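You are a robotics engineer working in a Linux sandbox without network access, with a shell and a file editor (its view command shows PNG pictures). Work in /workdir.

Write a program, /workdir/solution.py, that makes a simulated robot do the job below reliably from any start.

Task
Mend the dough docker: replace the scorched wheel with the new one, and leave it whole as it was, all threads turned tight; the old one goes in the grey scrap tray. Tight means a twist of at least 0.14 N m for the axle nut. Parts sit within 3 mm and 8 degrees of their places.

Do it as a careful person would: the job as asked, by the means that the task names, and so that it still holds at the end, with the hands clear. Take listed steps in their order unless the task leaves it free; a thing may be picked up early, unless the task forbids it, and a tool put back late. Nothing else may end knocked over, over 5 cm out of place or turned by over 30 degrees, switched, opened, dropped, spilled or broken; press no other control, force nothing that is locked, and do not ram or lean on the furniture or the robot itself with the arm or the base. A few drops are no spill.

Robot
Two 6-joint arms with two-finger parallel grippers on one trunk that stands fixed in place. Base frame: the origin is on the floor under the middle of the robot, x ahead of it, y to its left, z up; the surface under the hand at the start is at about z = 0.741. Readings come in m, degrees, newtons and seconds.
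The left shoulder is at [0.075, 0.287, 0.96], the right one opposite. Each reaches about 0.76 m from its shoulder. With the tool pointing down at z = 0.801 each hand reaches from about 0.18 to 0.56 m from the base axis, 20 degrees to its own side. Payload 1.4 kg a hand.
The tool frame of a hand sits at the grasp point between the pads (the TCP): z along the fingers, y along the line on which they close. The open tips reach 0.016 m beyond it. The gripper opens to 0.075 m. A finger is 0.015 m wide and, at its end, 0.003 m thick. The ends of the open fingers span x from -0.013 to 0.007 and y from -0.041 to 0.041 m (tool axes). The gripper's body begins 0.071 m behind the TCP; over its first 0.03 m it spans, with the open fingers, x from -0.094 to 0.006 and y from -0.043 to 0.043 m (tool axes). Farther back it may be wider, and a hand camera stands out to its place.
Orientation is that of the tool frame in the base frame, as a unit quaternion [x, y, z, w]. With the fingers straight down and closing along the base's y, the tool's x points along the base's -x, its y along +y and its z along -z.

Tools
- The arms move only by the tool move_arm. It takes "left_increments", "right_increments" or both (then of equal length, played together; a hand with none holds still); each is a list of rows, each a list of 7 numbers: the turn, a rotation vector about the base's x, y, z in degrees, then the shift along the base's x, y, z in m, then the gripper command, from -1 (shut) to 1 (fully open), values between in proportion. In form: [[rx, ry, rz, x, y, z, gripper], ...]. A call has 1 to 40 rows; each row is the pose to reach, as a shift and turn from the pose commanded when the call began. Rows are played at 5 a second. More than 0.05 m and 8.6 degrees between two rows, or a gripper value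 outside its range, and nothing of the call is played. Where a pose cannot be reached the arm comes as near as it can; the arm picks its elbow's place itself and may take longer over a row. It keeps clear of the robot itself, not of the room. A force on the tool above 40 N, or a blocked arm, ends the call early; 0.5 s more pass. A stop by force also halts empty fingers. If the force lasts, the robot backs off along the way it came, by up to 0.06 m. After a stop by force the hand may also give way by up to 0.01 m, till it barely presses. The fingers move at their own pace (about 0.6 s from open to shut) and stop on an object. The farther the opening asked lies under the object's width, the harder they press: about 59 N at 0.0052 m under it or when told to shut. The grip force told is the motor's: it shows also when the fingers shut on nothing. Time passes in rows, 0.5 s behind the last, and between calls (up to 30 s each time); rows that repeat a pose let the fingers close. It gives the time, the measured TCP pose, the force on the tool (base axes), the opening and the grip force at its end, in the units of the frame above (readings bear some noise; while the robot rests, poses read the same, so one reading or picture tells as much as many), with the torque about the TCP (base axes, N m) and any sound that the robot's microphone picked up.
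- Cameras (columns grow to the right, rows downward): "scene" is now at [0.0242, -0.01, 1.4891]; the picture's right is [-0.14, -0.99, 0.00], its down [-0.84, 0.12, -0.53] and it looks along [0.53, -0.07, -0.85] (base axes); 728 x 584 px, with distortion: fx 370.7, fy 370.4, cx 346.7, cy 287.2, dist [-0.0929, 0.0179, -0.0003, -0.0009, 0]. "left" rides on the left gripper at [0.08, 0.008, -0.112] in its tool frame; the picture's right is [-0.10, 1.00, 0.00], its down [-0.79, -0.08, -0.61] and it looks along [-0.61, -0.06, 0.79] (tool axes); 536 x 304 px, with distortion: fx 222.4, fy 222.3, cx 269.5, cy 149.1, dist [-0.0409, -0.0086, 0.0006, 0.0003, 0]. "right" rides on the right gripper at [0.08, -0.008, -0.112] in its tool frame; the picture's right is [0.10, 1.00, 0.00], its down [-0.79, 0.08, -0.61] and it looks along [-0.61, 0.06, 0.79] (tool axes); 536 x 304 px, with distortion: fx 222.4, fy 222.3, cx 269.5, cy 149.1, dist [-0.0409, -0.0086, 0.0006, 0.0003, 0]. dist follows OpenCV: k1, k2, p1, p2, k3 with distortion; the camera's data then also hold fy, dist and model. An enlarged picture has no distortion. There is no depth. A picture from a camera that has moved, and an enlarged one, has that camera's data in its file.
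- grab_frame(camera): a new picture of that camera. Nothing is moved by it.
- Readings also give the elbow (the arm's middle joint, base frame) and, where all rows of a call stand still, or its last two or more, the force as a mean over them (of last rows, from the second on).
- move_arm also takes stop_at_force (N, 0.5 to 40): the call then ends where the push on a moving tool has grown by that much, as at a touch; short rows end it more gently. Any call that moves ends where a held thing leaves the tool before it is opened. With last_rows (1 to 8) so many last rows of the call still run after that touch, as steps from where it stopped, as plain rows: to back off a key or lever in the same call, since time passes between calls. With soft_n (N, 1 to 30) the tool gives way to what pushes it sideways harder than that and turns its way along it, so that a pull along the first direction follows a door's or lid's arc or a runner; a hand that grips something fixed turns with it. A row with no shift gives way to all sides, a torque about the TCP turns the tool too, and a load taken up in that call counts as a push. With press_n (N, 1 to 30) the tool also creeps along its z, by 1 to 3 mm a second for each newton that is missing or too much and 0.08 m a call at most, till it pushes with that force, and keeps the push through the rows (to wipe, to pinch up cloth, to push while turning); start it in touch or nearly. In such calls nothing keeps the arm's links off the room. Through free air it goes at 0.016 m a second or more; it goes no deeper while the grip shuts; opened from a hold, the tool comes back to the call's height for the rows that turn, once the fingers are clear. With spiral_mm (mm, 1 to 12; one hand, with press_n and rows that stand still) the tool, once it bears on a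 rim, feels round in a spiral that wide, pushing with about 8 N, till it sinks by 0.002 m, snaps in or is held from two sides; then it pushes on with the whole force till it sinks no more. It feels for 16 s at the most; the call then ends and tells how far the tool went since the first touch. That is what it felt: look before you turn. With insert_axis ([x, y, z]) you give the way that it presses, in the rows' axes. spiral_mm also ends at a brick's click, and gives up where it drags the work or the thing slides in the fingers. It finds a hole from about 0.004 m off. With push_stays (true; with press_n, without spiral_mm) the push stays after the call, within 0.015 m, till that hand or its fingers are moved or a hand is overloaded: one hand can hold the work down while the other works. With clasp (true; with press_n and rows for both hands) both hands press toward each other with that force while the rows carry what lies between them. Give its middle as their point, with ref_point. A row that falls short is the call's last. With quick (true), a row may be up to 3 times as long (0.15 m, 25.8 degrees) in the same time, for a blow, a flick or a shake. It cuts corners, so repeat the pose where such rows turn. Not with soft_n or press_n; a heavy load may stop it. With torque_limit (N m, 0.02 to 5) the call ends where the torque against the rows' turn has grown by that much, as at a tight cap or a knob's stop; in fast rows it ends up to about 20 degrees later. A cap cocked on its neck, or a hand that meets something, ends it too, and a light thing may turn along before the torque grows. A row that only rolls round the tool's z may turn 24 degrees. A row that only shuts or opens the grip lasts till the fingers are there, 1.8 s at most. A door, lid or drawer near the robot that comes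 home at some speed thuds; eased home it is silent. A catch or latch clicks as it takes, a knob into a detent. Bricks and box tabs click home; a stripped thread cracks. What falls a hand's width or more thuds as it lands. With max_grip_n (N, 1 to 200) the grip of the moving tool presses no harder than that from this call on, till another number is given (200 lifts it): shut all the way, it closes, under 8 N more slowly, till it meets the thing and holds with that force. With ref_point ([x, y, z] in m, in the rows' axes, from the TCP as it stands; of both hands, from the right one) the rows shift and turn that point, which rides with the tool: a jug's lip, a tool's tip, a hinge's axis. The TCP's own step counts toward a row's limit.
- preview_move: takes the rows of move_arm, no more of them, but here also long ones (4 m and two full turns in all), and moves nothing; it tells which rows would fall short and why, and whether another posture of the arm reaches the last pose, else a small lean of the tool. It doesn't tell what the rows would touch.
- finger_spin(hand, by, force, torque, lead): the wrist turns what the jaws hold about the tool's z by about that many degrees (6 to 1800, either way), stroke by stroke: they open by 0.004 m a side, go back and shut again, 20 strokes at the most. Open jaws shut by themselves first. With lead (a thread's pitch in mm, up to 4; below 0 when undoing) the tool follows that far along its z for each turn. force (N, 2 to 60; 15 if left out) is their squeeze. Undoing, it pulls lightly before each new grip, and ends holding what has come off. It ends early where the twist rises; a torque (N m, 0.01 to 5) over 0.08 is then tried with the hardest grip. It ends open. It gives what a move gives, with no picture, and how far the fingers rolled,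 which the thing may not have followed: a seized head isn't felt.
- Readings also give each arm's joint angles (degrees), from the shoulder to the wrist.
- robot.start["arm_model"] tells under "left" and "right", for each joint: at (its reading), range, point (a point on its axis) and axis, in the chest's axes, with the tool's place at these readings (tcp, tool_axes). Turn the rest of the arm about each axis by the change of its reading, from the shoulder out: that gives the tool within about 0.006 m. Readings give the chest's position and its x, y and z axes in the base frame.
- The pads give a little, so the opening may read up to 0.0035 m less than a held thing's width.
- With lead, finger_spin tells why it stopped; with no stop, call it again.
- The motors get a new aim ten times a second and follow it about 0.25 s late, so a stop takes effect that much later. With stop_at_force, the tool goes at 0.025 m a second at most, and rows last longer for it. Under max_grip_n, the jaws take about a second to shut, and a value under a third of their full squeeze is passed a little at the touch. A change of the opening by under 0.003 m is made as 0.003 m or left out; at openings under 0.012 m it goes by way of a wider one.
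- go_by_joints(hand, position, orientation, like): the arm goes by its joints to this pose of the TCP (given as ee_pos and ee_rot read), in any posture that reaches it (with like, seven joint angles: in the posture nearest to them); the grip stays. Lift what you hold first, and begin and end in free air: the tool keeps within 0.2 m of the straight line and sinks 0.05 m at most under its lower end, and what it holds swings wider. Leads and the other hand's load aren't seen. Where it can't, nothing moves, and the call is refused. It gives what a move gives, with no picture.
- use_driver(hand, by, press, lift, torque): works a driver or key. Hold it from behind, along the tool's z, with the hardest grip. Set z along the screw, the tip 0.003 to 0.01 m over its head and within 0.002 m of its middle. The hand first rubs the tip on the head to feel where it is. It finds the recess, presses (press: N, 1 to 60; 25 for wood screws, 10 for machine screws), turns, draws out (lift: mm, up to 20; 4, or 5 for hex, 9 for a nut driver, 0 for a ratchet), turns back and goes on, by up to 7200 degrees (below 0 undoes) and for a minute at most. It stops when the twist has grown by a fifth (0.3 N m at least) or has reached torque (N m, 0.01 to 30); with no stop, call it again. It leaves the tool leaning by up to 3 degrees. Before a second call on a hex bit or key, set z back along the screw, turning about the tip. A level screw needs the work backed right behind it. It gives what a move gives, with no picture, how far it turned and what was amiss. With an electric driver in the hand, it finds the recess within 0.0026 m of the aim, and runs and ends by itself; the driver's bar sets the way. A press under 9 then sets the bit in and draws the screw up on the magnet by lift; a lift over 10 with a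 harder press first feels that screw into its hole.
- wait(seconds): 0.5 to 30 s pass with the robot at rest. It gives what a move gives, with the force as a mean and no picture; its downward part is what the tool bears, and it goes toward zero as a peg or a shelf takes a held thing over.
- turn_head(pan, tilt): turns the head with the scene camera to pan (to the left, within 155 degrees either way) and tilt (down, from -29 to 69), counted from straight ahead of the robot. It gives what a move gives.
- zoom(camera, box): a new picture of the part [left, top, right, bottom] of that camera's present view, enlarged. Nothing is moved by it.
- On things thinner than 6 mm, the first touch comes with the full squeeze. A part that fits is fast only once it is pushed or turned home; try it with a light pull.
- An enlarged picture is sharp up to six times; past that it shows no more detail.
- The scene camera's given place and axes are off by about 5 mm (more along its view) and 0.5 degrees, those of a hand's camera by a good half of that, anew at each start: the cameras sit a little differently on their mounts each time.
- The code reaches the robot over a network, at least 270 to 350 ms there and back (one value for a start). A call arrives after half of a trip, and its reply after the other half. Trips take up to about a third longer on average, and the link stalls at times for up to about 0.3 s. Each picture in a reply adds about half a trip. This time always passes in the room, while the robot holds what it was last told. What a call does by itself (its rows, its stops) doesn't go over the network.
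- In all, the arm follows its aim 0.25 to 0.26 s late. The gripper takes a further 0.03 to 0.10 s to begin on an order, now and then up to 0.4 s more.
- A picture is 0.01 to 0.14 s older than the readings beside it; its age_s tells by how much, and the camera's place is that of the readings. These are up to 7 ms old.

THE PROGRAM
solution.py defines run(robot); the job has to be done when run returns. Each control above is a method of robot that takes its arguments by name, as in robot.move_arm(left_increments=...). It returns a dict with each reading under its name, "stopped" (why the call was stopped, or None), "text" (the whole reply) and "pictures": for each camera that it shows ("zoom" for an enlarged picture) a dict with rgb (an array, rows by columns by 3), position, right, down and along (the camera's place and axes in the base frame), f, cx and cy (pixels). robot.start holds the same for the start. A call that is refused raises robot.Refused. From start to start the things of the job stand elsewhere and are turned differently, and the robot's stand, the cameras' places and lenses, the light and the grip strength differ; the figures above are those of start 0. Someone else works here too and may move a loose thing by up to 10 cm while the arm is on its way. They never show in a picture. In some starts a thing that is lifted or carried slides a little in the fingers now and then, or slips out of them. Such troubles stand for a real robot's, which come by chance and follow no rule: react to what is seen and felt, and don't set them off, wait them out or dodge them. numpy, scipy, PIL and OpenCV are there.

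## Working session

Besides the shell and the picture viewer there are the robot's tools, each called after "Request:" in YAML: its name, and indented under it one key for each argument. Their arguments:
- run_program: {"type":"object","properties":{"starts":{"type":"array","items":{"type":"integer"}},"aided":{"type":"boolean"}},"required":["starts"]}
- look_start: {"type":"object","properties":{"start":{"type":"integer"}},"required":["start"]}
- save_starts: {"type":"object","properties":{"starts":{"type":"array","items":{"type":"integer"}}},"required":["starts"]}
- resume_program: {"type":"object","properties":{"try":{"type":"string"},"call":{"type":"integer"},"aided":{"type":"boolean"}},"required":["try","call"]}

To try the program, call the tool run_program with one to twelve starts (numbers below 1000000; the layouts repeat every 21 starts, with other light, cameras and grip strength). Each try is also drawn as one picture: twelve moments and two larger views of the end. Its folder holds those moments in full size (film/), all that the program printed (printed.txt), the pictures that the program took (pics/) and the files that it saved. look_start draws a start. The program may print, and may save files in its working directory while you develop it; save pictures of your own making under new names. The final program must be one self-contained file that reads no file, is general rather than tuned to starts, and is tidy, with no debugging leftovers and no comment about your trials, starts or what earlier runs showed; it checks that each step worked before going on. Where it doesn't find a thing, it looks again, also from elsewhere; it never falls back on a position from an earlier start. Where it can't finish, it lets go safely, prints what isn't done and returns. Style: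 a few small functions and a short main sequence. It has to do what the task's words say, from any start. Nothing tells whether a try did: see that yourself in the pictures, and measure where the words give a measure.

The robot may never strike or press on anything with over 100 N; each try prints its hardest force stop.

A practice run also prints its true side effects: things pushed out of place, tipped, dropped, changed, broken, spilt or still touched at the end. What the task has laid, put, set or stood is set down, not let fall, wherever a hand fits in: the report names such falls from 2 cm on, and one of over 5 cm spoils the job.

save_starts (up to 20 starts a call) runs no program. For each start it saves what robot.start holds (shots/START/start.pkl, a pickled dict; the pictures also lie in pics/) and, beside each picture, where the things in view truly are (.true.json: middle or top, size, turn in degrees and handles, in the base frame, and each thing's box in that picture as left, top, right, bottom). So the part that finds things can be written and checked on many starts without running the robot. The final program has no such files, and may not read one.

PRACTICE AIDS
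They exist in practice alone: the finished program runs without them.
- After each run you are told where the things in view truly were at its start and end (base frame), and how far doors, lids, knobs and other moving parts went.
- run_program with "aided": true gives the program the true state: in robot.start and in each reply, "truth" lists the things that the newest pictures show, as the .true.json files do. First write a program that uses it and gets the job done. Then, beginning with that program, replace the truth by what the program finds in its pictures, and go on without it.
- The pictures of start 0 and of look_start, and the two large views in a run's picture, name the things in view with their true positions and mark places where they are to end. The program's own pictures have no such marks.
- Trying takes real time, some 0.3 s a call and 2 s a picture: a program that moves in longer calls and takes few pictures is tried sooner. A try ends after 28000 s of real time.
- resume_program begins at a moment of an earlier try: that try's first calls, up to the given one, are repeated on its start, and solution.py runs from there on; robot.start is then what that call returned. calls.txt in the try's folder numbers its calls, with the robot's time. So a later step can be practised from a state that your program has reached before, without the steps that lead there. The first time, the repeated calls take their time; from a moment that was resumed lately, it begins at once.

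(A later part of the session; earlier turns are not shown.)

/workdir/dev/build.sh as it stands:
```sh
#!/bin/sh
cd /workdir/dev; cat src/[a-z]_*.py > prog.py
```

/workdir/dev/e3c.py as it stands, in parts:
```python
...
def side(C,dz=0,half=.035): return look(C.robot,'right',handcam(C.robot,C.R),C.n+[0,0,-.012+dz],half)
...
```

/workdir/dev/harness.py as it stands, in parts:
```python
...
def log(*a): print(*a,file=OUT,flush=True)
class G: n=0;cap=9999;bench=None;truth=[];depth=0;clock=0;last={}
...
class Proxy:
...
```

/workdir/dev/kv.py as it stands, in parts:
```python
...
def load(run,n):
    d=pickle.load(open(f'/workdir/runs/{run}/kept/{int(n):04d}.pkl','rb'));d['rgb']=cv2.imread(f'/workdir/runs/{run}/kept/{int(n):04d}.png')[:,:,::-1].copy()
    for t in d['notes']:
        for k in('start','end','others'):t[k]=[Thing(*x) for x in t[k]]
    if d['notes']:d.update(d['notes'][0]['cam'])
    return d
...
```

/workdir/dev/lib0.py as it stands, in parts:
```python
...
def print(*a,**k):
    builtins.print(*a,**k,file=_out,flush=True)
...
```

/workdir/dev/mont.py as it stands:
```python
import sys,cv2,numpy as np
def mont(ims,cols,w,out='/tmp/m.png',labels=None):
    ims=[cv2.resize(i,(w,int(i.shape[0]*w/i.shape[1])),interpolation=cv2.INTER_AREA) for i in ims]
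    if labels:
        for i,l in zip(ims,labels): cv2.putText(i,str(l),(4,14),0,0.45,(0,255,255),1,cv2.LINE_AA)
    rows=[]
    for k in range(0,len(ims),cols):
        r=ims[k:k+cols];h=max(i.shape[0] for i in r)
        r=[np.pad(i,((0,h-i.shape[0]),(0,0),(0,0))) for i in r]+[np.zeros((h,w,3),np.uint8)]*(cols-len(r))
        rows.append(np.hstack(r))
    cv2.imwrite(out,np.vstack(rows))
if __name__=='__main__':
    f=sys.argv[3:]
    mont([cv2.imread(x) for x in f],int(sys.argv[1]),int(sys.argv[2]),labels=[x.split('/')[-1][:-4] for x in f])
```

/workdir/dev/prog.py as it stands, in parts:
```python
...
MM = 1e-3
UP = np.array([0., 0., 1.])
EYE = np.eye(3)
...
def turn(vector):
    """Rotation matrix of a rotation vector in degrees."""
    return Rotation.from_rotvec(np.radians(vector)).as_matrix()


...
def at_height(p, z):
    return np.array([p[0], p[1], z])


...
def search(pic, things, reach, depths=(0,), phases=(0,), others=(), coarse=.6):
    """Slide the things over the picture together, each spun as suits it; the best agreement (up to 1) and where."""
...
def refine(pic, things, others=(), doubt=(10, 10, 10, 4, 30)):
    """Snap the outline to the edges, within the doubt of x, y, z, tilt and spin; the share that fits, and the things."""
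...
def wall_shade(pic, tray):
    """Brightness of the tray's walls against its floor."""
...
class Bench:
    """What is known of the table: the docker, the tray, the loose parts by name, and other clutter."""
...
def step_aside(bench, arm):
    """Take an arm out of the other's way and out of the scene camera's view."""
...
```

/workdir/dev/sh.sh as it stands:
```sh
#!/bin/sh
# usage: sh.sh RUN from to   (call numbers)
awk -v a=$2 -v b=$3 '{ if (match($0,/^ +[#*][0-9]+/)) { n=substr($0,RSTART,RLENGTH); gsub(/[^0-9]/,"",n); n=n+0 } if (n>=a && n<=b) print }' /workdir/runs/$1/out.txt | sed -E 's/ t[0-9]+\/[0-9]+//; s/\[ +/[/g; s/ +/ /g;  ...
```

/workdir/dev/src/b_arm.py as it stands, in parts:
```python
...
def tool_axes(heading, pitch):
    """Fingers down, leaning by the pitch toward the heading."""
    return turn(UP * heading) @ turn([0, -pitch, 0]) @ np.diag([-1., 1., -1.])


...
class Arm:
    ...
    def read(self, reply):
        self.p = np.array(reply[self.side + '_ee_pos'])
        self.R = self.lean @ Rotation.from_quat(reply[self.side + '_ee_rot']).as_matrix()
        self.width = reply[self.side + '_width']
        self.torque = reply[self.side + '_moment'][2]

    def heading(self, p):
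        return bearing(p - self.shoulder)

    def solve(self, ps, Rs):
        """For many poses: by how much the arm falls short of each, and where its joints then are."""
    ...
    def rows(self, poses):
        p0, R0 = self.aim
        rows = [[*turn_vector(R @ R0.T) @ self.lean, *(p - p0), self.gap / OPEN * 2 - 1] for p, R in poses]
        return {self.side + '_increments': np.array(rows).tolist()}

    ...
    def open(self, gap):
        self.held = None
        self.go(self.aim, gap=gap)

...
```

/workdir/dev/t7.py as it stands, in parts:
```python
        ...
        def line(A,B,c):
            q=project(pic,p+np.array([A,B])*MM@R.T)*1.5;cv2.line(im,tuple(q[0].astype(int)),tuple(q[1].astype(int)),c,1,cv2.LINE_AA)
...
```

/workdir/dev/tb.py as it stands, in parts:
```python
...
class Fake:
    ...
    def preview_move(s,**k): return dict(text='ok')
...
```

```bash
cd /workdir/dev; echo 19; ./sh.sh 021_start19 168 184 170; echo 17;  ./sh.sh 021_start17 335 385 170 | grep -v " lower "; echo 14; ./sh.sh 021_start14 253 301 170 | grep -v "travel"
```

```text
19
 #168 l lower p [435.2 247.1 907.8] lag [1.1 1.3 -1.0] h-8 F [1.0 -0.2 0.8] Mz 0.01 w 68.1 
 #169 l shut p [435.4 247.1 907.4] lag [0.9 1.3 -0.6] h-8 F [0.5 -0.1 1.5] Mz -0.03 w 51.8 
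 #170 l rise p [435.4 246.7 961.6] lag [0.9 1.7 2.9] h-8 F [0.0 0.2 -0.8] Mz -0.01 w 51.8 
 way way_to_park wheel ('left', '[340.0 180.0 758.0]', 'swing 0', 30, '[24.8 30.0]')
 #172 l travel p [334.3 181.1 966.4] lag [-1.8 2.2 -1.9] h-23 F [3.4 -0.3 0.5] Mz -0.03 w 51.8 
 #173 l travel p [333.4 182.4 838.6] lag [0.0 0.0 0.0] h-23 F [-0.5 -0.8 -0.4] Mz 0.03 w 27.8 stopped in row 9 (left hand): the held thing left the tool; the commanded po
PRINT Trying again: the left arm was stopped on its way.
 #174 l open p [333.2 182.2 838.5] lag [0.2 0.2 0.1] h-23 F [-0.1 0.5 0.4] Mz 0.00 w 74.7 
 TRUE spiked wheel 0.356 0.188 0.748 y-104 t0
 #175 l rise p [333.0 182.9 961.4] lag [0.4 -0.5 3.1] h-23 F [0.2 0.5 -1.2] Mz -0.01 w 74.7 
 #176 l travel p [435.4 247.1 968.8] lag [0.6 -0.0 -4.3] h-9 F [2.6 0.0 2.3] Mz -0.04 w 67.7 
 #177 l travel p [434.6 246.6 960.6] lag [1.4 0.5 -4.3] h-8 F [1.1 1.1 1.6] Mz -0.04 w 67.7 
 *178 see_axle spacer score 0.62 fit 0.71 p [443.5 246.1 885.3] tilt [-0.2 -0.0] yaw 63
 *178 see_axle spacer score 0.36 fit 0.45 p [443.2 246.2 885.6] tilt [-0.4 0.0] yaw 63
 lean [-2.3 5.1 -0.0] p [443.2 246.1 885.3]
 lift None
 #179 l rise p [433.9 247.2 964.0] lag [2.1 -0.1 0.7] h-8 F [-0.5 0.4 -0.7] Mz 0.00 w 67.7 
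 #180 l step_aside p [267.8 482.7 999.7] lag [2.2 -2.7 0.3] h40 F [1.7 0.9 0.9] Mz -0.05 w 67.7 
 *183 find_part wheel score 0.70 fit 0.69 p [357.3 183.2 757.9] tilt [0.4 -0.2] yaw 46
 looks wheel 6 True face [214.0 192.0 185.0] rel 0.27 0.34 0.32
== 3 take_off (9, 'spacer 5') call 183 t384 real 1675s cpu 52s
 #184 l travel p [432.9 248.1 964.6] lag [2.7 -0.9 0.1] h-7 F [-0.8 0.4 0.0] Mz -0.04 w 38.5 
17
 *335 see_axle spacer score 0.22 fit 0.33 p [547.6 228.9 828.3] tilt [-1.5 0.1] yaw 91
 *335 see_axle spacer score 0.56 fit 0.60 p [540.7 229.5 827.1] tilt [-0.2 0.6] yaw 106
 lean [-0.8 -1.0 -0.0] p [540.3 230.6 827.1]
 *335 lift_over wheel score 0.59 fit 0.70 p [540.2 230.6 839.0] tilt [0.2 -0.2] yaw 105
 lift 0.01
== 9 put_on (7, 'spacer 4') call 335 t584 real 1975s cpu 54s
 way way_to_take spacer ('left', '[404.1 299.3 746.4]', 'swing 0', 30, '[25.0 30.0]')
 #337 l rise p [531.9 230.4 945.4] lag [1.7 0.6 8.7] h-9 F [-0.3 0.4 -1.4] Mz 0.01 w 67.8 
 #338 l travel p [396.8 297.6 951.3] lag [-0.5 1.8 2.8] h-0 F [3.5 0.5 0.1] Mz 0.04 w 38.7 
 #339 l travel p [395.7 298.1 798.1] lag [0.6 1.3 0.6] h-0 F [-0.3 -0.4 0.5] Mz 0.02 w 38.7 
 *340 see_loose spacer score 0.96 fit 0.91 p [403.5 299.9 745.6] tilt [0.7 -0.2] yaw 0
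 looks spacer 4 True face [199.5 59.5 32.0] rel 0.43 -0.56 -1.09
 lean [-1.0 -1.7 -0.0] p [404.1 299.7 745.7]
 #341 l settle p [394.8 298.3 762.7] lag [1.6 1.4 1.3] h-0 F [-1.0 -0.9 -0.1] Mz -0.02 w 38.7 
 #343 l settle p [396.5 299.5 758.2] lag [3.0 2.7 1.8] h-0 F [-0.7 -0.1 0.9] Mz 0.02 w 38.7 
 #344 l shut p [398.7 299.9 758.0] lag [0.8 2.3 2.0] h0 F [-0.1 -0.6 0.8] Mz -0.01 w 0.0 
 #345 l open p [398.7 300.1 758.0] lag [0.8 2.1 2.0] h0 F [-0.1 0.1 -0.2] Mz 0.01 w 38.9 
 TRUE spacer 0.301 0.295 0.749 y-53 t0
PRINT Trying again: the fingers missed the spacer.
 way way_to_take spacer ('left', '[404.1 299.7 745.7]', 'swing 0', 30, '[25.0 30.0]')
 #347 l travel p [393.1 298.8 792.6] lag [3.3 0.9 5.4] h-0 F [-1.3 -0.4 -0.6] Mz 0.01 w 38.9 
 *348 see_loose spacer score 0.23 fit 0.34 p [444.6 316.1 757.3] tilt [-1.3 0.1] yaw 0
 #349 l rise p [394.6 298.4 948.3] lag [1.8 1.3 5.8] h-0 F [0.6 0.2 -0.9] Mz 0.00 w 38.9 
 #350 l step_aside p [269.7 476.4 998.0] lag [0.3 3.6 2.0] h40 F [0.0 -2.0 -0.2] Mz 0.07 w 38.9 
 *353 find_part spacer score 0.96 fit 0.83 p [303.6 292.7 747.3] tilt [-0.1 -0.0] yaw -0
 looks spacer 4 True face [238.0 103.5 78.0] rel 0.48 -0.24 -0.45
 #354 preview left hand would fall short: row 3 (row 3: the arm would meet the robot's body; short by 0.05 m and 0.0 degrees; no clear posture reaches the last pose
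 #355 preview left hand would fall short: row 3 (row 3: the arm would meet the robot's body; short by 0.05 m and 0.0 degrees; no clear posture reaches the last pose
 #356 preview left hand would fall short: row 3 (row 3: the arm would meet the robot's body; short by 0.05 m and 0.0 degrees; no clear posture reaches the last pose
 #357 preview left hand would fall short: row 3 (row 3: the arm would meet the robot's body; short by 0.049 m and 0.0 degrees; no clear posture reaches the last pos
 #358 preview left hand would fall short: row 3 (row 3: the arm would meet the robot's body; short by 0.05 m and 0.0 degrees; no clear posture reaches the last pose
 #359 preview left hand would fall short: row 3 (row 3: the arm would meet the robot's body; short by 0.05 m and 0.0 degrees; no clear posture reaches the last pose
 #360 preview left hand would fall short: row 3 (row 3: the arm would meet the robot's body; short by 0.048 m and 0.0 degrees; no clear posture reaches the last pos
 #361 preview left hand would fall short: row 3 (row 3: the arm would meet the robot's body; short by 0.05 m and 0.0 degrees; no clear posture reaches the last pose
 #362 preview left hand would fall short: row 3 (row 3: the arm would meet the robot's body; short by 0.048 m and 0.0 degrees; no clear posture reaches the last pos
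 #363 preview left hand would fall short: row 3 (row 3: the arm would meet the robot's body; short by 0.047 m and 0.0 degrees; no clear posture reaches the last pos
 #364 preview left hand would fall short: row 3 (row 3: the arm would meet the robot's body; short by 0.049 m and 0.0 degrees; no clear posture reaches the last pos
 #365 preview left hand would fall short: row 3 (row 3: the arm would meet the robot's body; short by 0.049 m and 0.0 degrees; no clear posture reaches the last pos
 #366 preview left hand would fall short: row 3 (row 3: the arm would meet the robot's body; short by 0.045 m and 0.0 degrees; no clear posture reaches the last pos
 #367 preview left hand would fall short: row 3 (row 3: the arm would meet the robot's body; short by 0.047 m and 0.0 degrees; no clear posture reaches the last pos
 #368 preview left hand would fall short: row 3 (row 3: the arm would meet the robot's body; short by 0.044 m and 0.0 degrees; no clear posture reaches the last pos
 #369 preview left hand would fall short: row 3 (row 3: the arm would meet the robot's body; short by 0.047 m and 0.0 degrees; no clear posture reaches the last pos
 #370 preview left hand would fall short: row 3 (row 3: the arm would meet the robot's body; short by 0.042 m and 0.0 degrees; no clear posture reaches the last pos
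 way way_to_take spacer ('left', '[303.6 292.7 747.3]', 'swing -27', 30, '[25.0 30.0]')
 #372 l travel p [295.1 295.9 951.9] lag [1.7 0.5 2.2] h-28 F [1.4 2.3 1.6] Mz -0.07 w 38.9 
 #373 l travel p [296.2 294.8 798.3] lag [0.6 1.6 1.4] h-29 F [-1.5 0.5 0.3] Mz -0.02 w 38.9 
 *374 see_loose spacer score 0.95 fit 0.95 p [302.7 295.1 746.0] tilt [0.3 -0.0] yaw 0
 looks spacer 4 True face [221.0 80.0 53.5] rel 0.44 -0.38 -0.66
 lean [-1.0 -2.0 -0.0] p [302.9 295.1 746.0]
 #375 l settle p [295.1 297.4 762.9] lag [1.0 1.4 1.5] h-29 F [-0.1 -1.0 1.8] Mz 0.02 w 38.9 
 #377 l shut p [295.2 299.0 757.6] lag [2.0 1.2 2.8] h-29 F [-0.7 0.6 0.1] Mz 0.02 w 24.2 
 #378 l rise p [294.2 298.5 782.0] lag [3.0 1.7 4.0] h-29 F [-0.4 0.6 -3.4] Mz -0.01 w 24.2 
 #379 l rise p [295.9 298.7 948.9] lag [1.3 1.5 5.2] h-29 F [-1.4 0.0 -2.4] Mz -0.02 w 24.0 
 #380 l travel p [529.3 230.5 951.8] lag [2.4 1.3 2.3] h-8 F [-3.8 1.2 -2.0] Mz -0.05 w 24.0 
 #381 l travel p [530.2 230.6 942.3] lag [1.5 1.2 -0.9] h-8 F [0.5 0.4 1.0] Mz -0.02 w 24.0 
 *382 see_held spacer score 0.79 fit 0.91 p [538.8 229.5 930.2] tilt [0.1 -0.0] yaw 20
 *383 see_axle wheel score 0.56 fit 0.61 p [541.9 230.1 838.8] tilt [-0.8 0.2] yaw 105
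 lean [-0.9 -1.1 0.0] p [540.4 230.4 838.7]
 *385 see_held spacer score 0.81 fit 0.88 p [540.2 230.1 923.3] tilt [0.4 -0.3] yaw 20
14
 *253 see_held wheel score 0.65 fit 0.80 p [529.2 86.3 929.7] tilt [0.3 -0.2] yaw 84
== 7 scrap () call 253 t498 real 1735s cpu 49s
 way way_into_tray wheel ('left', '[361.5 -225.8 744.9]', 'swing 0', 30, '[10.1 30.0]')
 *257 see_tray tray score 0.77 fit 0.30 p [361.4 -240.8 735.3] tilt [0.1 0.1] yaw -87
 way way_into_tray wheel ('left', '[361.4 -240.8 744.1]', 'swing 0', 30, '[8.8 30.0]')
 *260 see_tray tray score 0.85 fit 0.43 p [355.5 -234.6 743.8] tilt [0.1 -0.1] yaw -84
 way way_into_tray wheel ('left', '[355.5 -234.6 744.1]', 'swing -6', 30, '[10.3 30.0]')
 *263 see_tray tray score 0.80 fit 0.66 p [359.8 -237.1 741.5] tilt [-0.2 0.9] yaw -87
 way way_into_tray wheel ('left', '[359.8 -237.1 744.1]', 'swing 0', 30, '[9.7 30.0]')
 *266 see_tray tray score 0.83 fit 0.52 p [356.3 -228.9 742.0] tilt [-0.4 0.2] yaw -86
 way way_into_tray wheel ('left', '[356.3 -228.9 744.1]', 'swing -24', 30, '[11.8 30.0]')
 #268 l rise p [338.9 -186.8 940.2] lag [0.4 1.6 6.4] h-61 F [3.9 -8.1 0.8] Mz -0.01 w 52.2 
 *271 see_tray tray score 0.78 fit 0.42 p [356.2 -233.6 743.4] tilt [0.1 -0.0] yaw -85
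PRINT Trying again: the scorched wheel is not in the tray.
 way way_into_tray wheel ('left', '[356.2 -233.6 744.1]', 'swing -24', 30, '[11.9 30.0]')
 *274 see_tray tray score 0.82 fit 0.64 p [356.1 -237.8 742.8] tilt [0.0 0.3] yaw -87
 way way_into_tray wheel ('left', '[356.1 -237.8 744.1]', 'swing 0', 30, '[9.7 30.0]')
 #276 l rise p [327.8 -183.6 938.2] lag [-0.5 -0.9 8.4] h-85 F [-0.6 1.5 -1.9] Mz -0.01 w 52.2 
 *279 see_tray tray score 0.83 fit 0.44 p [359.5 -231.9 741.1] tilt [-0.4 -0.3] yaw -87
 way way_into_tray wheel ('left', '[359.5 -231.9 744.1]', 'swing 0', 30, '[9.6 30.0]')
 *282 see_tray tray score 0.83 fit 0.40 p [359.9 -234.8 742.5] tilt [0.1 0.2] yaw -86
 *283 see_held wheel score 0.70 fit 0.79 p [358.6 -228.7 783.9] tilt [0.5 -1.1] yaw 47
 #284 l settle p [355.7 -225.5 766.6] lag [-0.8 0.9 -1.7] h-61 F [1.2 -3.8 -0.1] Mz -0.01 w 52.2 
 #285 l lower p [355.4 -226.5 765.6] lag [-1.3 2.7 -4.7] h-61 F [4.0 -4.5 1.3] Mz -0.02 w 52.2 
 #286 l lower p [356.5 -225.8 765.2] lag [-2.9 3.9 -8.3] h-61 F [2.0 -4.0 0.4] Mz 0.04 w 52.2 
 #287 l settle p [355.5 -226.0 765.3] lag [-3.5 5.3 -8.4] h-60 F [1.4 -1.9 1.8] Mz -0.03 w 52.2 
 #288 l settle p [356.3 -225.5 765.5] lag [-4.9 6.2 -8.6] h-60 F [3.7 -5.2 0.1] Mz 0.02 w 52.2 
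PRINT Trying again: the scorched wheel did not come to rest where it should.
 way way_into_tray wheel ('left', '[359.9 -234.8 744.1]', 'swing 0', 30, '[9.7 30.0]')
 *291 see_tray tray score 0.83 fit 0.53 p [357.0 -233.1 744.6] tilt [0.3 0.0] yaw -86
 *292 see_held wheel score 0.68 fit 0.76 p [360.4 -233.6 789.1] tilt [0.2 -0.4] yaw 47
 #293 l settle p [356.5 -228.1 767.7] lag [-1.0 0.9 -3.3] h-60 F [-1.1 2.9 1.1] Mz 0.00 w 52.2 
 #294 l lower p [356.8 -227.7 764.7] lag [-2.3 1.3 -4.3] h-60 F [-2.2 3.5 0.5] Mz 0.00 w 52.2 
 #295 l lower p [356.1 -229.3 764.3] lag [-2.8 3.4 -7.9] h-61 F [-2.1 4.5 2.9] Mz 0.00 w 52.2 
 #296 l settle p [357.4 -228.4 764.2] lag [-4.7 4.5 -7.8] h-61 F [-2.6 6.7 1.9] Mz 0.05 w 52.2 
 #297 l settle p [355.0 -229.1 764.4] lag [-4.2 6.4 -8.0] h-61 F [-3.1 6.7 2.1] Mz 0.05 w 52.2 
 #298 l lower p [357.2 -228.1 764.9] lag [-5.9 7.2 -12.5] h-60 F [1.1 -1.9 2.0] Mz 0.01 w 52.2 
 #299 l open p [356.6 -228.7 764.8] lag [-5.3 7.8 -12.4] h-60 F [-0.9 0.8 1.1] Mz -0.03 w 60.2 
 TRUE scorched wheel 0.363 -0.226 0.743 y-133 t0
 #300 l rise p [351.4 -218.9 783.7] lag [-0.1 -2.0 8.7] h-61 F [0.5 0.1 0.0] Mz 0.01 w 60.2 
 *301 see_loose wheel score 0.57 fit 0.70 p [362.1 -234.9 752.8] tilt [1.1 0.9] yaw 17
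 looks scorched wheel True face [98.5 63.5 46.0] rel -0.16 -0.49 -0.69
 lean [2.5 -0.6 -0.0] p [362.7 -234.4 752.7]
== 8 put_on (6, 'new wheel') call 301 t566 real 1822s cpu 56s
 way way_to_take wheel ('left', '[448.9 68.8 740.5]', 'swing 18', 30, '[23.1 30.0]')
```

```bash
cd /workdir/dev; cat > exp2.py <<'E'
from harness import *
import re
def go(bench):
    G.cap=99999
    for arm in bench.arms:
        for a in bench.arms: step_aside(bench,a)
        s=1 if arm.side=='left' else -1
        arm.lean=EYE
        for pitch in (15,30,50):
          for z in (.76,.85,.95):
            out=[]
            for b,sw in ((-45,0),(-45,30),(0,0),(0,-45),(20,0)):
                d=turn(UP*b*s)[:,0];R=tool_axes((b+sw)*s,pitch)
                rs=np.arange(.36,.8,.002);ps=at_height(arm.shoulder,z)+rs[:,None]*d
                miss=arm.solve(ps,np.tile(R,(len(ps),1,1)))[0];r0=rs[np.where(miss<.1*MM)[0][-1]]
                rr=r0-.03+np.arange(38)*.002
                r=arm.robot._r.wait(seconds=.5) if 0 else None
                poses=[(at_height(arm.shoulder,1.)+d*.4,R)]+[(at_height(arm.shoulder,z)+x*d,R) for x in rr]
                t=arm.robot._r.preview_move(**arm.rows(poses))['text']
                m=re.search(r'\(row (\d+): ([^;]*); short by ([\d.]+) m and ([\d.]+)',t)
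                out.append('%.0f:%+.0f(%s %.0f %s)'%(r0*1e3,(rr[int(m[1])-2]-r0)*1e3,m[2][8:14],float(m[3])*1e3,m[4]) if m else '%.0f:ok'%(r0*1e3))
            log(arm.side[0],pitch,z,' '.join(out))
E
cat > /workdir/solution.py <<'E'
import sys
sys.path.insert(0,'/workdir/dev')
import harness,exp2
def run(robot):
    harness.G.robot=harness.Proxy(robot);exp2.go(harness.Bench(harness.G.robot))
E
./build.sh
```

```text
(no output)
```

Request:
run_program:
  starts: [0]
  aided: true

```text
start 0: the program ran to its end; ended at 42 s after 92 calls; force stops 0; side effects: none; picture: runs/022_start0/film.png
truly, at the start (base frame, m): spiked wheel middle [0.496, 0.028, 0.767], turned -92.0 degrees; spiked wheel middle [0.496, 0.028, 0.791], turned -92.0 degrees; spiked wheel middle [0.496, 0.028, 0.814], turned -92.0 degrees; new wheel middle [0.469, 0.225, 0.747], turned 34.0 degrees; spiked wheel middle [0.496, 0.028, 0.862], turned -92.0 degrees; spiked wheel middle [0.496, 0.028, 0.886], turned -92.0 degrees; axle nut middle [0.496, 0.028, 0.905], turned -106.0 degrees; scorched wheel middle [0.496, 0.028, 0.838], turned -92.0 degrees; grey scrap tray top [0.378, -0.296, 0.745], turned -96.0 degrees; docker frame middle [0.493, -0.063, 0.831], turned -92.0 degrees; scrap tray middle [0.378, -0.296, 0.756], turned -96.0 degrees
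truly, at the end (base frame, m): spiked wheel middle [0.496, 0.028, 0.767], turned -92.0 degrees; spacer middle [0.496, 0.028, 0.779], turned -92.0 degrees; spiked wheel middle [0.496, 0.028, 0.791], turned -92.0 degrees; spiked wheel middle [0.496, 0.028, 0.814], turned -92.0 degrees; new wheel middle [0.469, 0.225, 0.747], turned 34.0 degrees; spiked wheel middle [0.496, 0.028, 0.862], turned -92.0 degrees; spiked wheel middle [0.496, 0.028, 0.886], turned -92.0 degrees; axle nut middle [0.496, 0.028, 0.905], turned -106.0 degrees; scorched wheel middle [0.496, 0.028, 0.838], turned -92.0 degrees; grey scrap tray top [0.378, -0.296, 0.745], turned -96.0 degrees; scrap tray middle [0.378, -0.296, 0.756], turned -96.0 degrees
```

```bash
cd /workdir/runs; grep -E "^[lr] " 022_start0/out.txt
```

```text
l 15 0.76 554:+4(can't  4 0.0) 550:+6(can't  4 0.0) 554:+4(can't  4 0.0) 548:+4(can't  4 0.0) 554:+4(can't  4 0.0)
l 15 0.85 538:+4(can't  3 0.0) 534:+6(can't  4 0.0) 538:+4(can't  4 0.0) 532:+4(can't  4 0.0) 538:+4(can't  4 0.0)
l 15 0.95 498:+6(at its 3 0.0) 492:+10(at its 4 0.0) 498:+8(at its 4 0.0) 486:+12(at its 4 0.0) 498:+8(at its 4 0.0)
l 30 0.76 616:+6(is str 5 0.0) 606:+4(is str 3 0.0) 616:+6(is str 4 0.0) 592:+4(is str 4 0.0) 616:+6(is str 4 0.0)
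l 30 0.85 604:+4(is str 4 0.0) 592:+4(can't  3 0.0) 604:+4(is str 3 0.0) 578:+4(can't  4 0.0) 604:+4(is str 4 0.0)
l 30 0.95 568:+4(can't  3 0.0) 556:+4(can't  4 0.0) 568:+4(can't  3 0.0) 540:+6(can't  4 0.0) 568:+6(can't  4 0.0)
l 50 0.76 692:+4(is str 4 0.0) 670:+6(is str 4 0.0) 692:+4(is str 4 0.0) 646:+4(is str 3 0.0) 692:+4(is str 4 0.0)
l 50 0.85 686:+4(is str 4 0.0) 664:+4(is str 3 0.0) 686:+4(is str 4 0.0) 636:+6(is str 4 0.0) 686:+4(is str 4 0.0)
l 50 0.95 660:+4(is str 4 0.0) 636:+6(is str 4 0.0) 660:+4(is str 4 0.0) 608:+4(can't  4 0.0) 660:+4(is str 3 0.0)
r 15 0.76 554:+4(can't  4 0.0) 550:+6(can't  4 0.0) 554:+4(can't  3 0.0) 548:+4(can't  4 0.0) 554:+4(can't  3 0.0)
r 15 0.85 538:+4(can't  3 0.0) 534:+6(can't  4 0.0) 538:+4(can't  4 0.0) 532:+4(can't  4 0.0) 538:+6(can't  5 0.0)
r 15 0.95 498:+8(at its 4 0.0) 492:+10(at its 4 0.0) 498:+8(at its 4 0.0) 486:+12(at its 4 0.0) 498:+8(at its 4 0.0)
r 30 0.76 616:+6(is str 4 0.0) 606:+4(is str 4 0.0) 616:+6(is str 4 0.0) 592:+4(is str 4 0.0) 616:+6(is str 4 0.0)
r 30 0.85 604:+4(is str 4 0.0) 592:+6(can't  5 0.0) 604:+4(is str 4 0.0) 578:+4(can't  4 0.0) 604:+4(is str 4 0.0)
r 30 0.95 568:+6(can't  4 0.0) 556:+4(can't  3 0.0) 568:+6(can't  4 0.0) 540:+6(can't  4 0.0) 568:+6(can't  5 0.0)
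r 50 0.76 692:+4(is str 4 0.0) 670:+6(is str 4 0.0) 692:+4(is str 4 0.0) 646:+4(is str 4 0.0) 692:+4(is str 4 0.0)
r 50 0.85 686:+4(is str 4 0.0) 664:+6(is str 4 0.0) 686:+4(is str 3 0.0) 636:+6(is str 4 0.0) 686:+4(is str 4 0.0)
r 50 0.95 660:+4(is str 3 0.0) 636:+6(is str 4 0.0) 660:+6(is str 5 0.0) 608:+4(can't  3 0.0) 660:+4(is str 4 0.0)
```

```bash
cd /workdir/dev; python3 - <<'E'
import re,glob,numpy as np
for f in sorted(glob.glob('/workdir/runs/021_*/out.txt')):
    p=None;out=[]
    for l in open(f):
        m=re.match(r'\s+#(\d+) [lr] \w+ t\S+ p \[([^]]*)\].* h(-?\d+) .* w ([\d.]+)',l)
        if m:p=np.array(m[2].split(),float);h=np.radians(float(m[3]));w=m[4]
        m=re.match(r'\s+\*(\d+) see_held (\w+) score (\S+) fit (\S+) p \[([^]]*)\] tilt \[([^]]*)\]',l)
        if m:
            d=np.array(m[5].split(),float)-p;t=np.array(m[6].split(),float);c,s=np.cos(h),np.sin(h)
            out.append('%s%s(%.0f,%.0f,%.0f|%.0f,%.0f)'%(m[1],m[2][0],d[0]*c+d[1]*s,-d[0]*s+d[1]*c,d[2],t[0]*c+t[1]*s,-t[0]*s+t[1]*c)+('!'+m[4] if float(m[4])<.6 else ''))
    print(f.split('/')[-2][4:],' '.join(out))
E
```

```text
start10 136n(3,0,-12|0,-0) 160w(9,0,-12|0,-0) 184s(8,0,-13|0,-0) 216w(10,-0,-11|-1,-0) 242s(7,0,-12|0,1) 264w(8,0,-11|1,-0) 271w(8,-0,-11|-0,-0) 298w(7,-1,-12|-0,0) 322w(8,-1,-12|-0,0) 325w(8,-0,-13|0,-0) 370s(7,0,-13|-0,0) 411w(7,0,-13|-0,0) 415w(7,0,-13|0,-0) 459s(8,-0,-13|-0,-0) 462s(7,0,-13|0,0) 498w(6,0,-13|0,0) 501w(6,-0,-13|0,-0) 533n(6,0,-12|-0,-0)
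start14 133n(6,0,-6|-0,1) 156w(8,0,-12|0,-0) 182s(6,-0,-13|0,0) 206w(11,-0,-10|0,-0) 231s(7,1,-12|-0,-0) 253w(9,0,-9|0,-0) 283w(8,3,-10|1,-0) 292w(9,-1,-8|0,-0) 315w(8,0,-13|-0,-0) 318w(8,0,-13|0,-0) 360s(6,1,-13|-1,-0) 365s(6,0,-14|-0,-0) 368s(5,-1,-14|1,-0) 409w(9,-0,-12|-1,0) 412w(9,-0,-14|0,0) 450s(8,0,-13|-1,-0) 454s(7,0,-13|0,0) 492w(9,-1,-12|-1,0) 495w(9,1,-12|0,-0) 528n(4,-0,-11|-1,1) 531n(4,0,-12|0,0)
start17 144n(5,0,-8|-0,0) 169w(8,0,-10|-0,-0) 194s(9,0,-12|-1,-0) 220w(9,0,-11|-0,0) 247s(8,1,-12|0,-0) 270w(7,-0,-8|0,1) 275w(9,0,-6|-20,-0) 305w(8,-0,-11|-1,-0) 382s(9,0,-12|0,0) 385s(9,0,-13|0,-0) 427w(10,0,-13|-1,0) 431w(9,0,-13|-0,-0) 470s(8,0,-12|-0,-0) 474s(8,-0,-12|-0,-0) 511w(7,0,-12|-1,0) 514w(6,-0,-12|1,-0) 546n(5,2,-13|-1,-0)
start19 152n(5,-1,-11|-0,-0) 196s(9,-0,-13|0,0) 219w(8,-0,-12|-0,0) 245s(7,-0,-12|-0,0) 264w(6,-0,-11|0,1) 277w(7,1,-11|-8,-1) 332w(8,-0,-12|-0,0) 364w(6,-0,-14|0,-0) 370w(6,1,-13|-0,-0) 416s(8,-0,-12|-1,-0) 420s(7,-1,-13|-0,0) 463w(5,-0,-13|0,-1) 467w(5,-0,-12|-0,0) 504s(9,-0,-16|-1,0) 542w(10,-0,-12|-0,-0) 545w(11,-1,-12|0,0) 580n(5,-1,-12|-0,0) 584n(5,-0,-12|0,-0)
start5 151n(6,0,-6|-0,-0) 174w(8,-0,-13|-0,-0) 199s(9,-0,-13|-0,1) 223w(10,-0,-9|-0,0) 250s(7,-0,-12|-1,-0) 270w(8,2,-12|1,0) 302w(8,-0,-11|0,0) 327w(8,-0,-12|-1,1) 351w(10,-0,-13|-1,0) 355w(9,-0,-13|-0,0) 400s(5,-1,-14|-2,-0) 405s(4,-0,-14|0,-0) 446w(9,-0,-14|-1,0) 486s(6,-0,-14|1,0) 489s(6,-0,-13|0,0) 493s(6,-0,-14|0,0) 496s(6,-0,-13|0,-0) 532w(10,-1,-13|-1,0) 536w(9,-1,-13|0,-0) 538w(9,-1,-13|1,-0) 540w(9,-1,-13|1,-0) 542w(9,-1,-13|1,-0) 573n(3,0,-12|-0,-0) 577n(1,0,-10|-2,0) 579n(-8,0,-6|0,-1) 584n(-18,2,-1|0,-0)!0.00 589n(-35,-8,5|-0,0)!0.00
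start6 134n(5,1,-8|0,-0) 157w(7,-0,-10|0,0) 181s(6,-1,-12|0,0) 204w(8,-0,-12|-0,0) 228s(7,-0,-12|-0,-0) 249w(9,-0,-10|1,0) 254w(13,0,-7|-19,0)
start7 151n(7,-0,-9|-0,-0) 176w(8,-0,-13|0,0) 201s(8,-1,-12|0,0) 225w(10,-0,-11|-0,-0) 249s(10,-1,-13|-1,0) 269w(9,-0,-9|1,-0) 276w(9,-1,-15|-0,1)
start8 163n(5,-0,-11|0,0) 187w(5,-0,-9|-3,-1) 211s(9,-0,-13|0,-0) 245w(10,-0,-14|0,-1) 272s(9,-0,-13|0,-0) 294w(9,-0,-10|1,-2) 306w(9,-1,-10|0,0)
```

```bash
cd /workdir/dev; cat > exp2.py <<'E'
from harness import *
import re
def go(bench):
    G.cap=99999;rng=np.random.default_rng(0);data=[]
    for a in bench.arms: step_aside(bench,a)
    arm=bench.arms[0]
    while len(data)<700:
        p=np.array([rng.uniform(.2,.4),rng.uniform(-.15,.5),rng.choice([.76,.76,.82,.88,.95])]);pitch=rng.uniform(0,45);sw=rng.uniform(-90,90)
        R=tool_axes(arm.heading(p)+sw,pitch);miss,J=arm.solve(p[None],R[None])
        if miss[0]>.1*MM:continue
        t=arm.robot._r.preview_move(**arm.rows([(np.array([.42,.2,.95]),tool_axes(0,30)),(p,R)]))['text']
        data.append((p,pitch,sw,J[0],R,t))
    pickle.dump((data,arm.shoulder),open('d.pkl','wb'))
E
```

```text
(no output)
```

Request:
run_program:
  starts: [0]
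  aided: true

```text
start 0: the program ran to its end; ended at 267 s after 702 calls; force stops 0; side effects: none; picture: runs/023_start0/film.png
truly, at the start (base frame, m): spiked wheel middle [0.496, 0.028, 0.767], turned -92.0 degrees; spiked wheel middle [0.496, 0.028, 0.791], turned -92.0 degrees; spiked wheel middle [0.496, 0.028, 0.814], turned -92.0 degrees; new wheel middle [0.469, 0.225, 0.747], turned 34.0 degrees; spiked wheel middle [0.496, 0.028, 0.862], turned -92.0 degrees; spiked wheel middle [0.496, 0.028, 0.886], turned -92.0 degrees; axle nut middle [0.496, 0.028, 0.905], turned -106.0 degrees; scorched wheel middle [0.496, 0.028, 0.838], turned -92.0 degrees; grey scrap tray top [0.378, -0.296, 0.745], turned -96.0 degrees; docker frame middle [0.493, -0.063, 0.831], turned -92.0 degrees; scrap tray middle [0.378, -0.296, 0.756], turned -96.0 degrees
truly, at the end (base frame, m): spiked wheel middle [0.496, 0.028, 0.767], turned -92.0 degrees; spacer middle [0.496, 0.028, 0.779], turned -92.0 degrees; spiked wheel middle [0.496, 0.028, 0.791], turned -92.0 degrees; spiked wheel middle [0.496, 0.028, 0.814], turned -92.0 degrees; new wheel middle [0.469, 0.225, 0.747], turned 34.0 degrees; spiked wheel middle [0.496, 0.028, 0.862], turned -92.0 degrees; spiked wheel middle [0.496, 0.028, 0.886], turned -92.0 degrees; axle nut middle [0.496, 0.028, 0.905], turned -106.0 degrees; scorched wheel middle [0.496, 0.028, 0.838], turned -92.0 degrees; grey scrap tray top [0.378, -0.296, 0.745], turned -96.0 degrees; scrap tray middle [0.378, -0.296, 0.756], turned -96.0 degrees
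```

```bash
cd /workdir/runs; python3 - <<'E'
import pickle,numpy as np,re,collections,cv2
D,sh=pickle.load(open('023_start0/d.pkl','rb'))
why=[(re.search(r'\(row \d+: ([^;]*);',d[5]) or [0,'ok'])[1] for d in D];print(collections.Counter(why),sh)
print(np.round(D[0][3],3),D[0][:3])
im=np.full((600,1500,3),255,np.uint8)
for d,w in zip(D,why):
    c=(0,160,0) if w=='ok' else (0,0,255) if 'body' in w else (255,0,0)
    for k,j in enumerate((2,3,4)):
        q=d[3][j];cv2.circle(im,(int(k*500+100+q[0]*900),int(480-q[1]*800)),2,c,-1)
cv2.imwrite('/tmp/m.png',im)
bad=np.array([w!='ok' for w in why])
for j in range(2,6):
    q=np.array([d[3][j] for d in D])
    for nm,f in (('dist',np.linalg.norm(q-sh,axis=1)),('xy',np.linalg.norm((q-sh)[:,:2],axis=1)),('x',q[:,0])):
        e=[((f<t)!=bad).sum() for t in np.sort(f)];print(j,nm,min(e),round(np.sort(f)[np.argmin(e)],3),round(f[bad].max(),3))
E
```

```text
Counter({'ok': 605, "the arm would meet the robot's body": 87, 'joint 6 at its end (1 is at the shoulder)': 5, 'joint 4 at its end (1 is at the shoulder)': 2, 'joint 4, 6 at its end (1 is at the shoulder)': 1}) [0.0601 0.2998 0.919 ]
[[0.06  0.3   0.919]
 [0.075 0.287 0.96 ]
 [0.214 0.167 1.15 ]
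 [0.368 0.033 1.001]
 [0.398 0.007 0.927]
 [0.369 0.033 0.892]] (array([0.32739234, 0.02536136, 0.76      ]), 0.7437435987838092, 56.388643056049034)
2 dist 94 0.286 0.309
2 xy 95 0.0 0.23
2 x 95 -0.099 0.19
3 dist 74 0.194 0.519
3 xy 94 0.1 0.474
3 x 92 0.175 0.317
4 dist 76 0.232 0.527
4 xy 94 0.174 0.511
4 x 90 0.201 0.34
5 dist 86 0.183 0.481
5 xy 95 0.125 0.477
5 x 90 0.208 0.308
```

```bash
cd /workdir/runs; python3 - <<'E'
import pickle,numpy as np,re,collections,cv2
D,sh=pickle.load(open('023_start0/d.pkl','rb'))
why=[(re.search(r'\(row \d+: ([^;]*);',d[5]) or [0,'ok'])[1] for d in D]
im=np.full((600,1500,3),255,np.uint8)
for d,w in zip(D,why):
    c=(0,160,0) if w=='ok' else (0,0,255) if 'body' in w else (255,0,0)
    cam=d[0]+d[4]@[.084,0,-.115]
    for k,q in enumerate((d[3][3],cam)):
        cv2.circle(im,(int(k*500+100+q[0]*900),int(430-q[1]*800)),3 if d[0][2]<.8 else 2,c,-1)
    cv2.circle(im,(int(1050+np.linalg.norm((cam-sh)[:2])*900),int(500-(cam[2]-.75)*1300)),2,c,-1)
for k in (0,1):
    for x in (.1,.2,.3):cv2.line(im,(int(k*500+100+x*900),0),(int(k*500+100+x*900),600),(200,200,200))
for y in (0,.1,.2,.3,.4):cv2.line(im,(0,int(430-y*800)),(1000,int(430-y*800)),(200,200,200))
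cv2.imwrite('/tmp/m2.png',im)
E
```

```text
(no output)
```

View /tmp/m2.png

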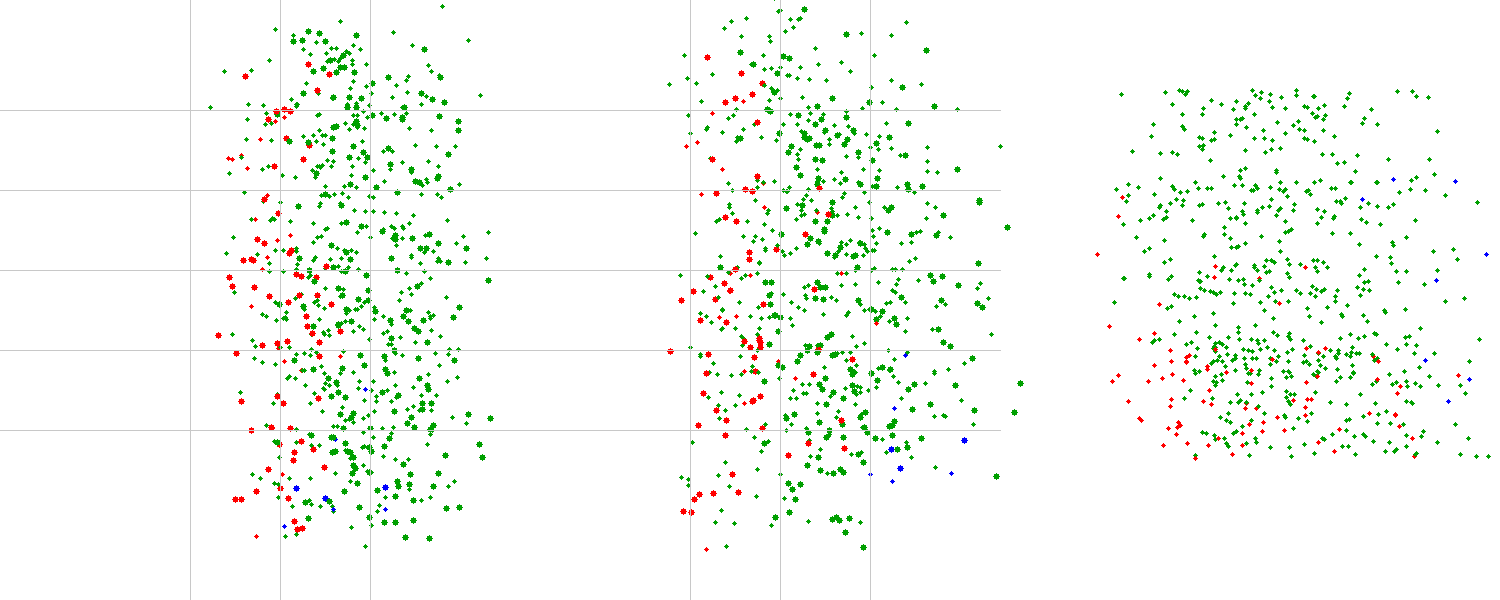

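```bash
cd /workdir/runs; python3 - <<'E'
import pickle,numpy as np,re
from scipy.optimize import differential_evolution as de
D,sh=pickle.load(open('023_start0/d.pkl','rb'))
D=[d for d in D if 'joint' not in d[5].split('\n')[0]]
bad=np.array(['body' in d[5] for d in D]);P=np.array([d[0] for d in D]);R=np.array([d[4] for d in D]);J=np.array([d[3] for d in D])
print(len(D),bad.sum())
for z in(.76,.82,.88,.95):print(z,(P[:,2]==z).sum(),bad[P[:,2]==z].sum())
def err(f):
    o=np.argsort(f);b=bad[o];e=np.cumsum(~b)+(b.sum()-np.cumsum(b));return e.min(),f[o][e.argmin()]
def feat(v):
    q=P+R@[v[0],0,v[1]];return np.hypot(np.maximum(q[:,0]-v[2],0),np.maximum(q[:,2]-v[3],0))
r=de(lambda v:err(feat(v))[0],[(-.1,.12),(-.3,0),(-.1,.2),(.7,1.1)],seed=0,popsize=40,tol=0,maxiter=100);print(r.x.round(3),err(feat(r.x)))
f=feat(r.x);t=err(f)[1]
for i in np.where((f<t)!=bad)[0][:40]:print(bad[i],P[i].round(3),int(D[i][1]),int(D[i][2]),round(f[i]-t,3),J[i][2].round(2),re.findall(r'short by [\d.]+',D[i][5]))
E
```

```text
692 87
0.76 262 66
0.82 143 18
0.88 145 2
0.95 142 1
[ 0.077 -0.123  0.156  0.854] (np.int64(28), np.float64(0.02709564250469651))
True [0.21  0.113 0.82 ] 8 -73 0.105 [0.09 0.26 1.22] ['short by 0.018']
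True [0.213 0.397 0.88 ] 15 -12 0.097 [-0.01  0.26  1.2 ] ['short by 0.048']
True [0.225 0.322 0.76 ] 8 65 0.018 [0.1  0.31 1.22] ['short by 0.004']
True [0.204 0.227 0.82 ] 8 85 0.049 [0.02 0.31 1.22] ['short by 0.013']
True [ 0.201 -0.031  0.82 ] 18 -21 0.045 [0.11 0.19 1.2 ] ['short by 0.027']
False [0.255 0.46  0.76 ] 8 -46 -0.01 [0.15 0.36 1.21] []
False [0.235 0.403 0.82 ] 40 -76 -0.016 [0.08 0.32 1.22] []
True [0.202 0.04  0.82 ] 43 -77 0.124 [0.13 0.23 1.21] ['short by 0.006']
True [ 0.208 -0.028  0.82 ] 4 -29 0.076 [0.12 0.15 1.18] ['short by 0.015']
False [0.228 0.371 0.76 ] 10 -78 -0.006 [0.11 0.32 1.22] []
True [0.218 0.048 0.76 ] 28 -41 0.056 [0.13 0.22 1.21] ['short by 0.019']
False [0.207 0.494 0.76 ] 11 -82 -0.015 [0.12 0.37 1.21] []
True [ 0.226 -0.147  0.76 ] 18 -11 0.027 [0.14 0.09 1.13] ['short by 0.007']
True [ 0.201 -0.099  0.76 ] 30 -50 0.085 [0.14 0.13 1.17] ['short by 0.055']
True [ 0.249 -0.001  0.76 ] 5 -51 0.097 [0.15 0.14 1.17] ['short by 0.004']
True [0.222 0.123 0.76 ] 22 -45 0.045 [0.11 0.25 1.22] ['short by 0.008']
True [0.216 0.359 0.82 ] 3 85 0.092 [0.04 0.29 1.22] ['short by 0.013']
True [ 0.206 -0.02   0.76 ] 26 -41 0.059 [0.13 0.17 1.19] ['short by 0.039']
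True [0.212 0.299 0.82 ] 29 -47 0.008 [-0.04  0.27  1.19] ['short by 0.014']
True [0.203 0.193 0.82 ] 19 -42 0.035 [0.02 0.33 1.21] ['short by 0.019']
True [ 0.224 -0.118  0.76 ] 9 -25 0.05 [0.14 0.08 1.12] ['short by 0.012']
True [0.289 0.5   0.76 ] 27 -9 0.0 [0.14 0.37 1.21] ['short by 0.034']
True [ 0.2   -0.123  0.76 ] 23 -54 0.087 [0.13 0.11 1.15] ['short by 0.065']
True [0.255 0.397 0.95 ] 40 4 0.112 [-0.08  0.24  1.16] ['short by 0.011']
True [0.208 0.411 0.76 ] 17 71 0.059 [0.1  0.33 1.22] ['short by 0.041']
True [0.223 0.358 0.82 ] 27 -18 0.013 [-0.04  0.26  1.19] ['short by 0.03']
True [0.229 0.16  0.76 ] 15 -63 0.07 [0.12 0.25 1.22] ['short by 0.013']
True [0.205 0.385 0.88 ] 29 14 0.068 [-0.08  0.23  1.16] ['short by 0.071']
True [ 0.219 -0.055  0.76 ] 25 -32 0.054 [0.13 0.16 1.18] ['short by 0.021']
```

```bash
cd /workdir/dev; ./build.sh; cat > t12.py <<'E'
from kv import *
import glob,re
for f in sorted(glob.glob('/workdir/runs/021_*/out.txt')):
    run=f.split('/')[-2];T=open(f).read()
    for n in re.findall(r'\*(\d+) see_tray',T)[:5]:
        p=load(run,n);t=p['notes'][0];out=f"{run[4:]} {n} old {t['score']:.2f} {t['fit']:.2f} {t['end'][0].p*1e3}"
        for d in ((10,10,5,2,10),):
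            s,th=search(p,t['start'],.035,np.linspace(-.025,.025,11),(-3,0,3),t['others'],coarse=1.2)
            for k in range(2):
                fit,th=refine(p,th,t['others'],doubt=d);out+=f" | {fit:.2f} {th[0].p*1e3} {np.degrees(th[0].R[:2,2])}"
        print(out,'%.2f'%wall_shade(p,th[0]))
E
python3 t12.py
```

```text
start10 297 old 0.85 0.64 [ 622.7 -193.2  737.5] | 0.46 [ 621.3 -191.2  737.8] [-1.2 -0.8] | 0.63 [ 621.9 -190.5  737.6] [-1.1 -0.1] 0.29
start14 257 old 0.77 0.30 [ 361.4 -240.8  735.3] | 0.54 [ 360.5 -231.7  739.0] [-2.1  0.6] | 0.55 [ 360.6 -231.7  738.8] [-2.3  0.6] 0.32
start14 260 old 0.85 0.43 [ 355.5 -234.6  743.8] | 0.61 [ 358.3 -234.4  739.8] [-1.5  0.2] | 0.61 [ 358.3 -234.4  739.8] [-1.6  0.2] 0.22
start14 263 old 0.80 0.66 [ 359.8 -237.1  741.5] | 0.58 [ 357.8 -234.1  742.9] [-0.2  1.1] | 0.58 [ 357.8 -234.1  742.9] [-0.2  1.1] 0.43
start14 266 old 0.83 0.52 [ 356.3 -228.9  742.0] | 0.60 [ 358.0 -232.3  740.2] [-1.2 -0.2] | 0.60 [ 358.0 -232.3  740.2] [-1.2 -0.2] 0.22
start14 271 old 0.78 0.42 [ 356.2 -233.6  743.4] | 0.68 [ 355.6 -231.2  745.4] [1.5 0.8] | 0.69 [ 355.7 -231.2  745.4] [1.7 0.8] 0.34
start17 274 old 0.88 0.75 [707.1  73.0 743.2] | 0.81 [707.7  70.5 742.7] [-0.9  0.2] | 0.81 [707.8  70.5 742.7] [-0.9  0.2] 0.39
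start19 268 old 0.72 0.44 [552.8 -93.7 760.0] | 0.48 [550.9 -86.7 763.5] [ 0.3 -0.1] | 0.48 [550.9 -86.7 763.5] [ 0.3 -0.2] 0.44
start19 273 old 0.85 0.49 [557.0 -90.4 754.9] | 0.63 [558.6 -95.1 755.1] [-2.4  2.0] | 0.65 [559.4 -95.3 754.4] [-2.7  1.9] 0.30
start19 276 old 0.79 0.40 [558.1 -89.8 755.2] | 0.50 [556.5 -90.5 756.9] [-1.8  0.2] | 0.50 [556.9 -90.8 756.3] [-2.3 -0.1] 0.30
start5 274 old 0.79 0.57 [ 450.0 -182.1  744.2] | 0.67 [ 450.2 -180.6  745.2] [1.0 0.4] | 0.66 [ 450.2 -180.6  745.2] [1.0 0.4] 0.27
start5 277 old 0.85 0.53 [ 447.9 -178.5  744.8] | 0.64 [ 452.2 -179.4  745.6] [1.0 0.4] | 0.65 [ 452.2 -179.4  745.6] [1.0 0.4] 0.33
start5 280 old 0.86 0.55 [ 451.5 -183.6  743.7] | 0.74 [ 450.4 -182.2  744.2] [0.5 0.2] | 0.74 [ 450.4 -182.2  744.2] [0.5 0.2] 0.25
start5 283 old 0.84 0.56 [ 448.5 -178.2  744.8] | 0.59 [ 451.4 -181.2  744.1] [ 0.4 -0.7] | 0.58 [ 451.3 -181.2  744.2] [ 0.3 -0.8] 0.31
start5 286 old 0.85 0.56 [ 452.0 -183.4  743.8] | 0.61 [ 454.2 -182.7  741.6] [0.1 0.7] | 0.63 [ 455.9 -183.1  740.3] [-0.0  1.2] 0.25
start6 253 old 0.94 0.59 [ 507.6 -210.2  744.1] | 0.56 [ 505.1 -207.0  744.3] [-0.8  0.7] | 0.55 [ 504.9 -207.0  744.3] [-0.9  0.7] 0.43
start8 300 old 0.80 0.50 [558.0 -46.6 747.0] | 0.67 [553.8 -41.0 751.9] [ 0.3 -1.2] | 0.67 [553.8 -41.0 752.0] [ 0.3 -1.2] 0.41
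start8 305 old 0.84 0.35 [559.9 -45.7 745.5] | 0.52 [561.7 -50.1 740.9] [-0.9  0.5] | 0.52 [561.7 -50.1 740.9] [-0.9  0.5] 0.26
```

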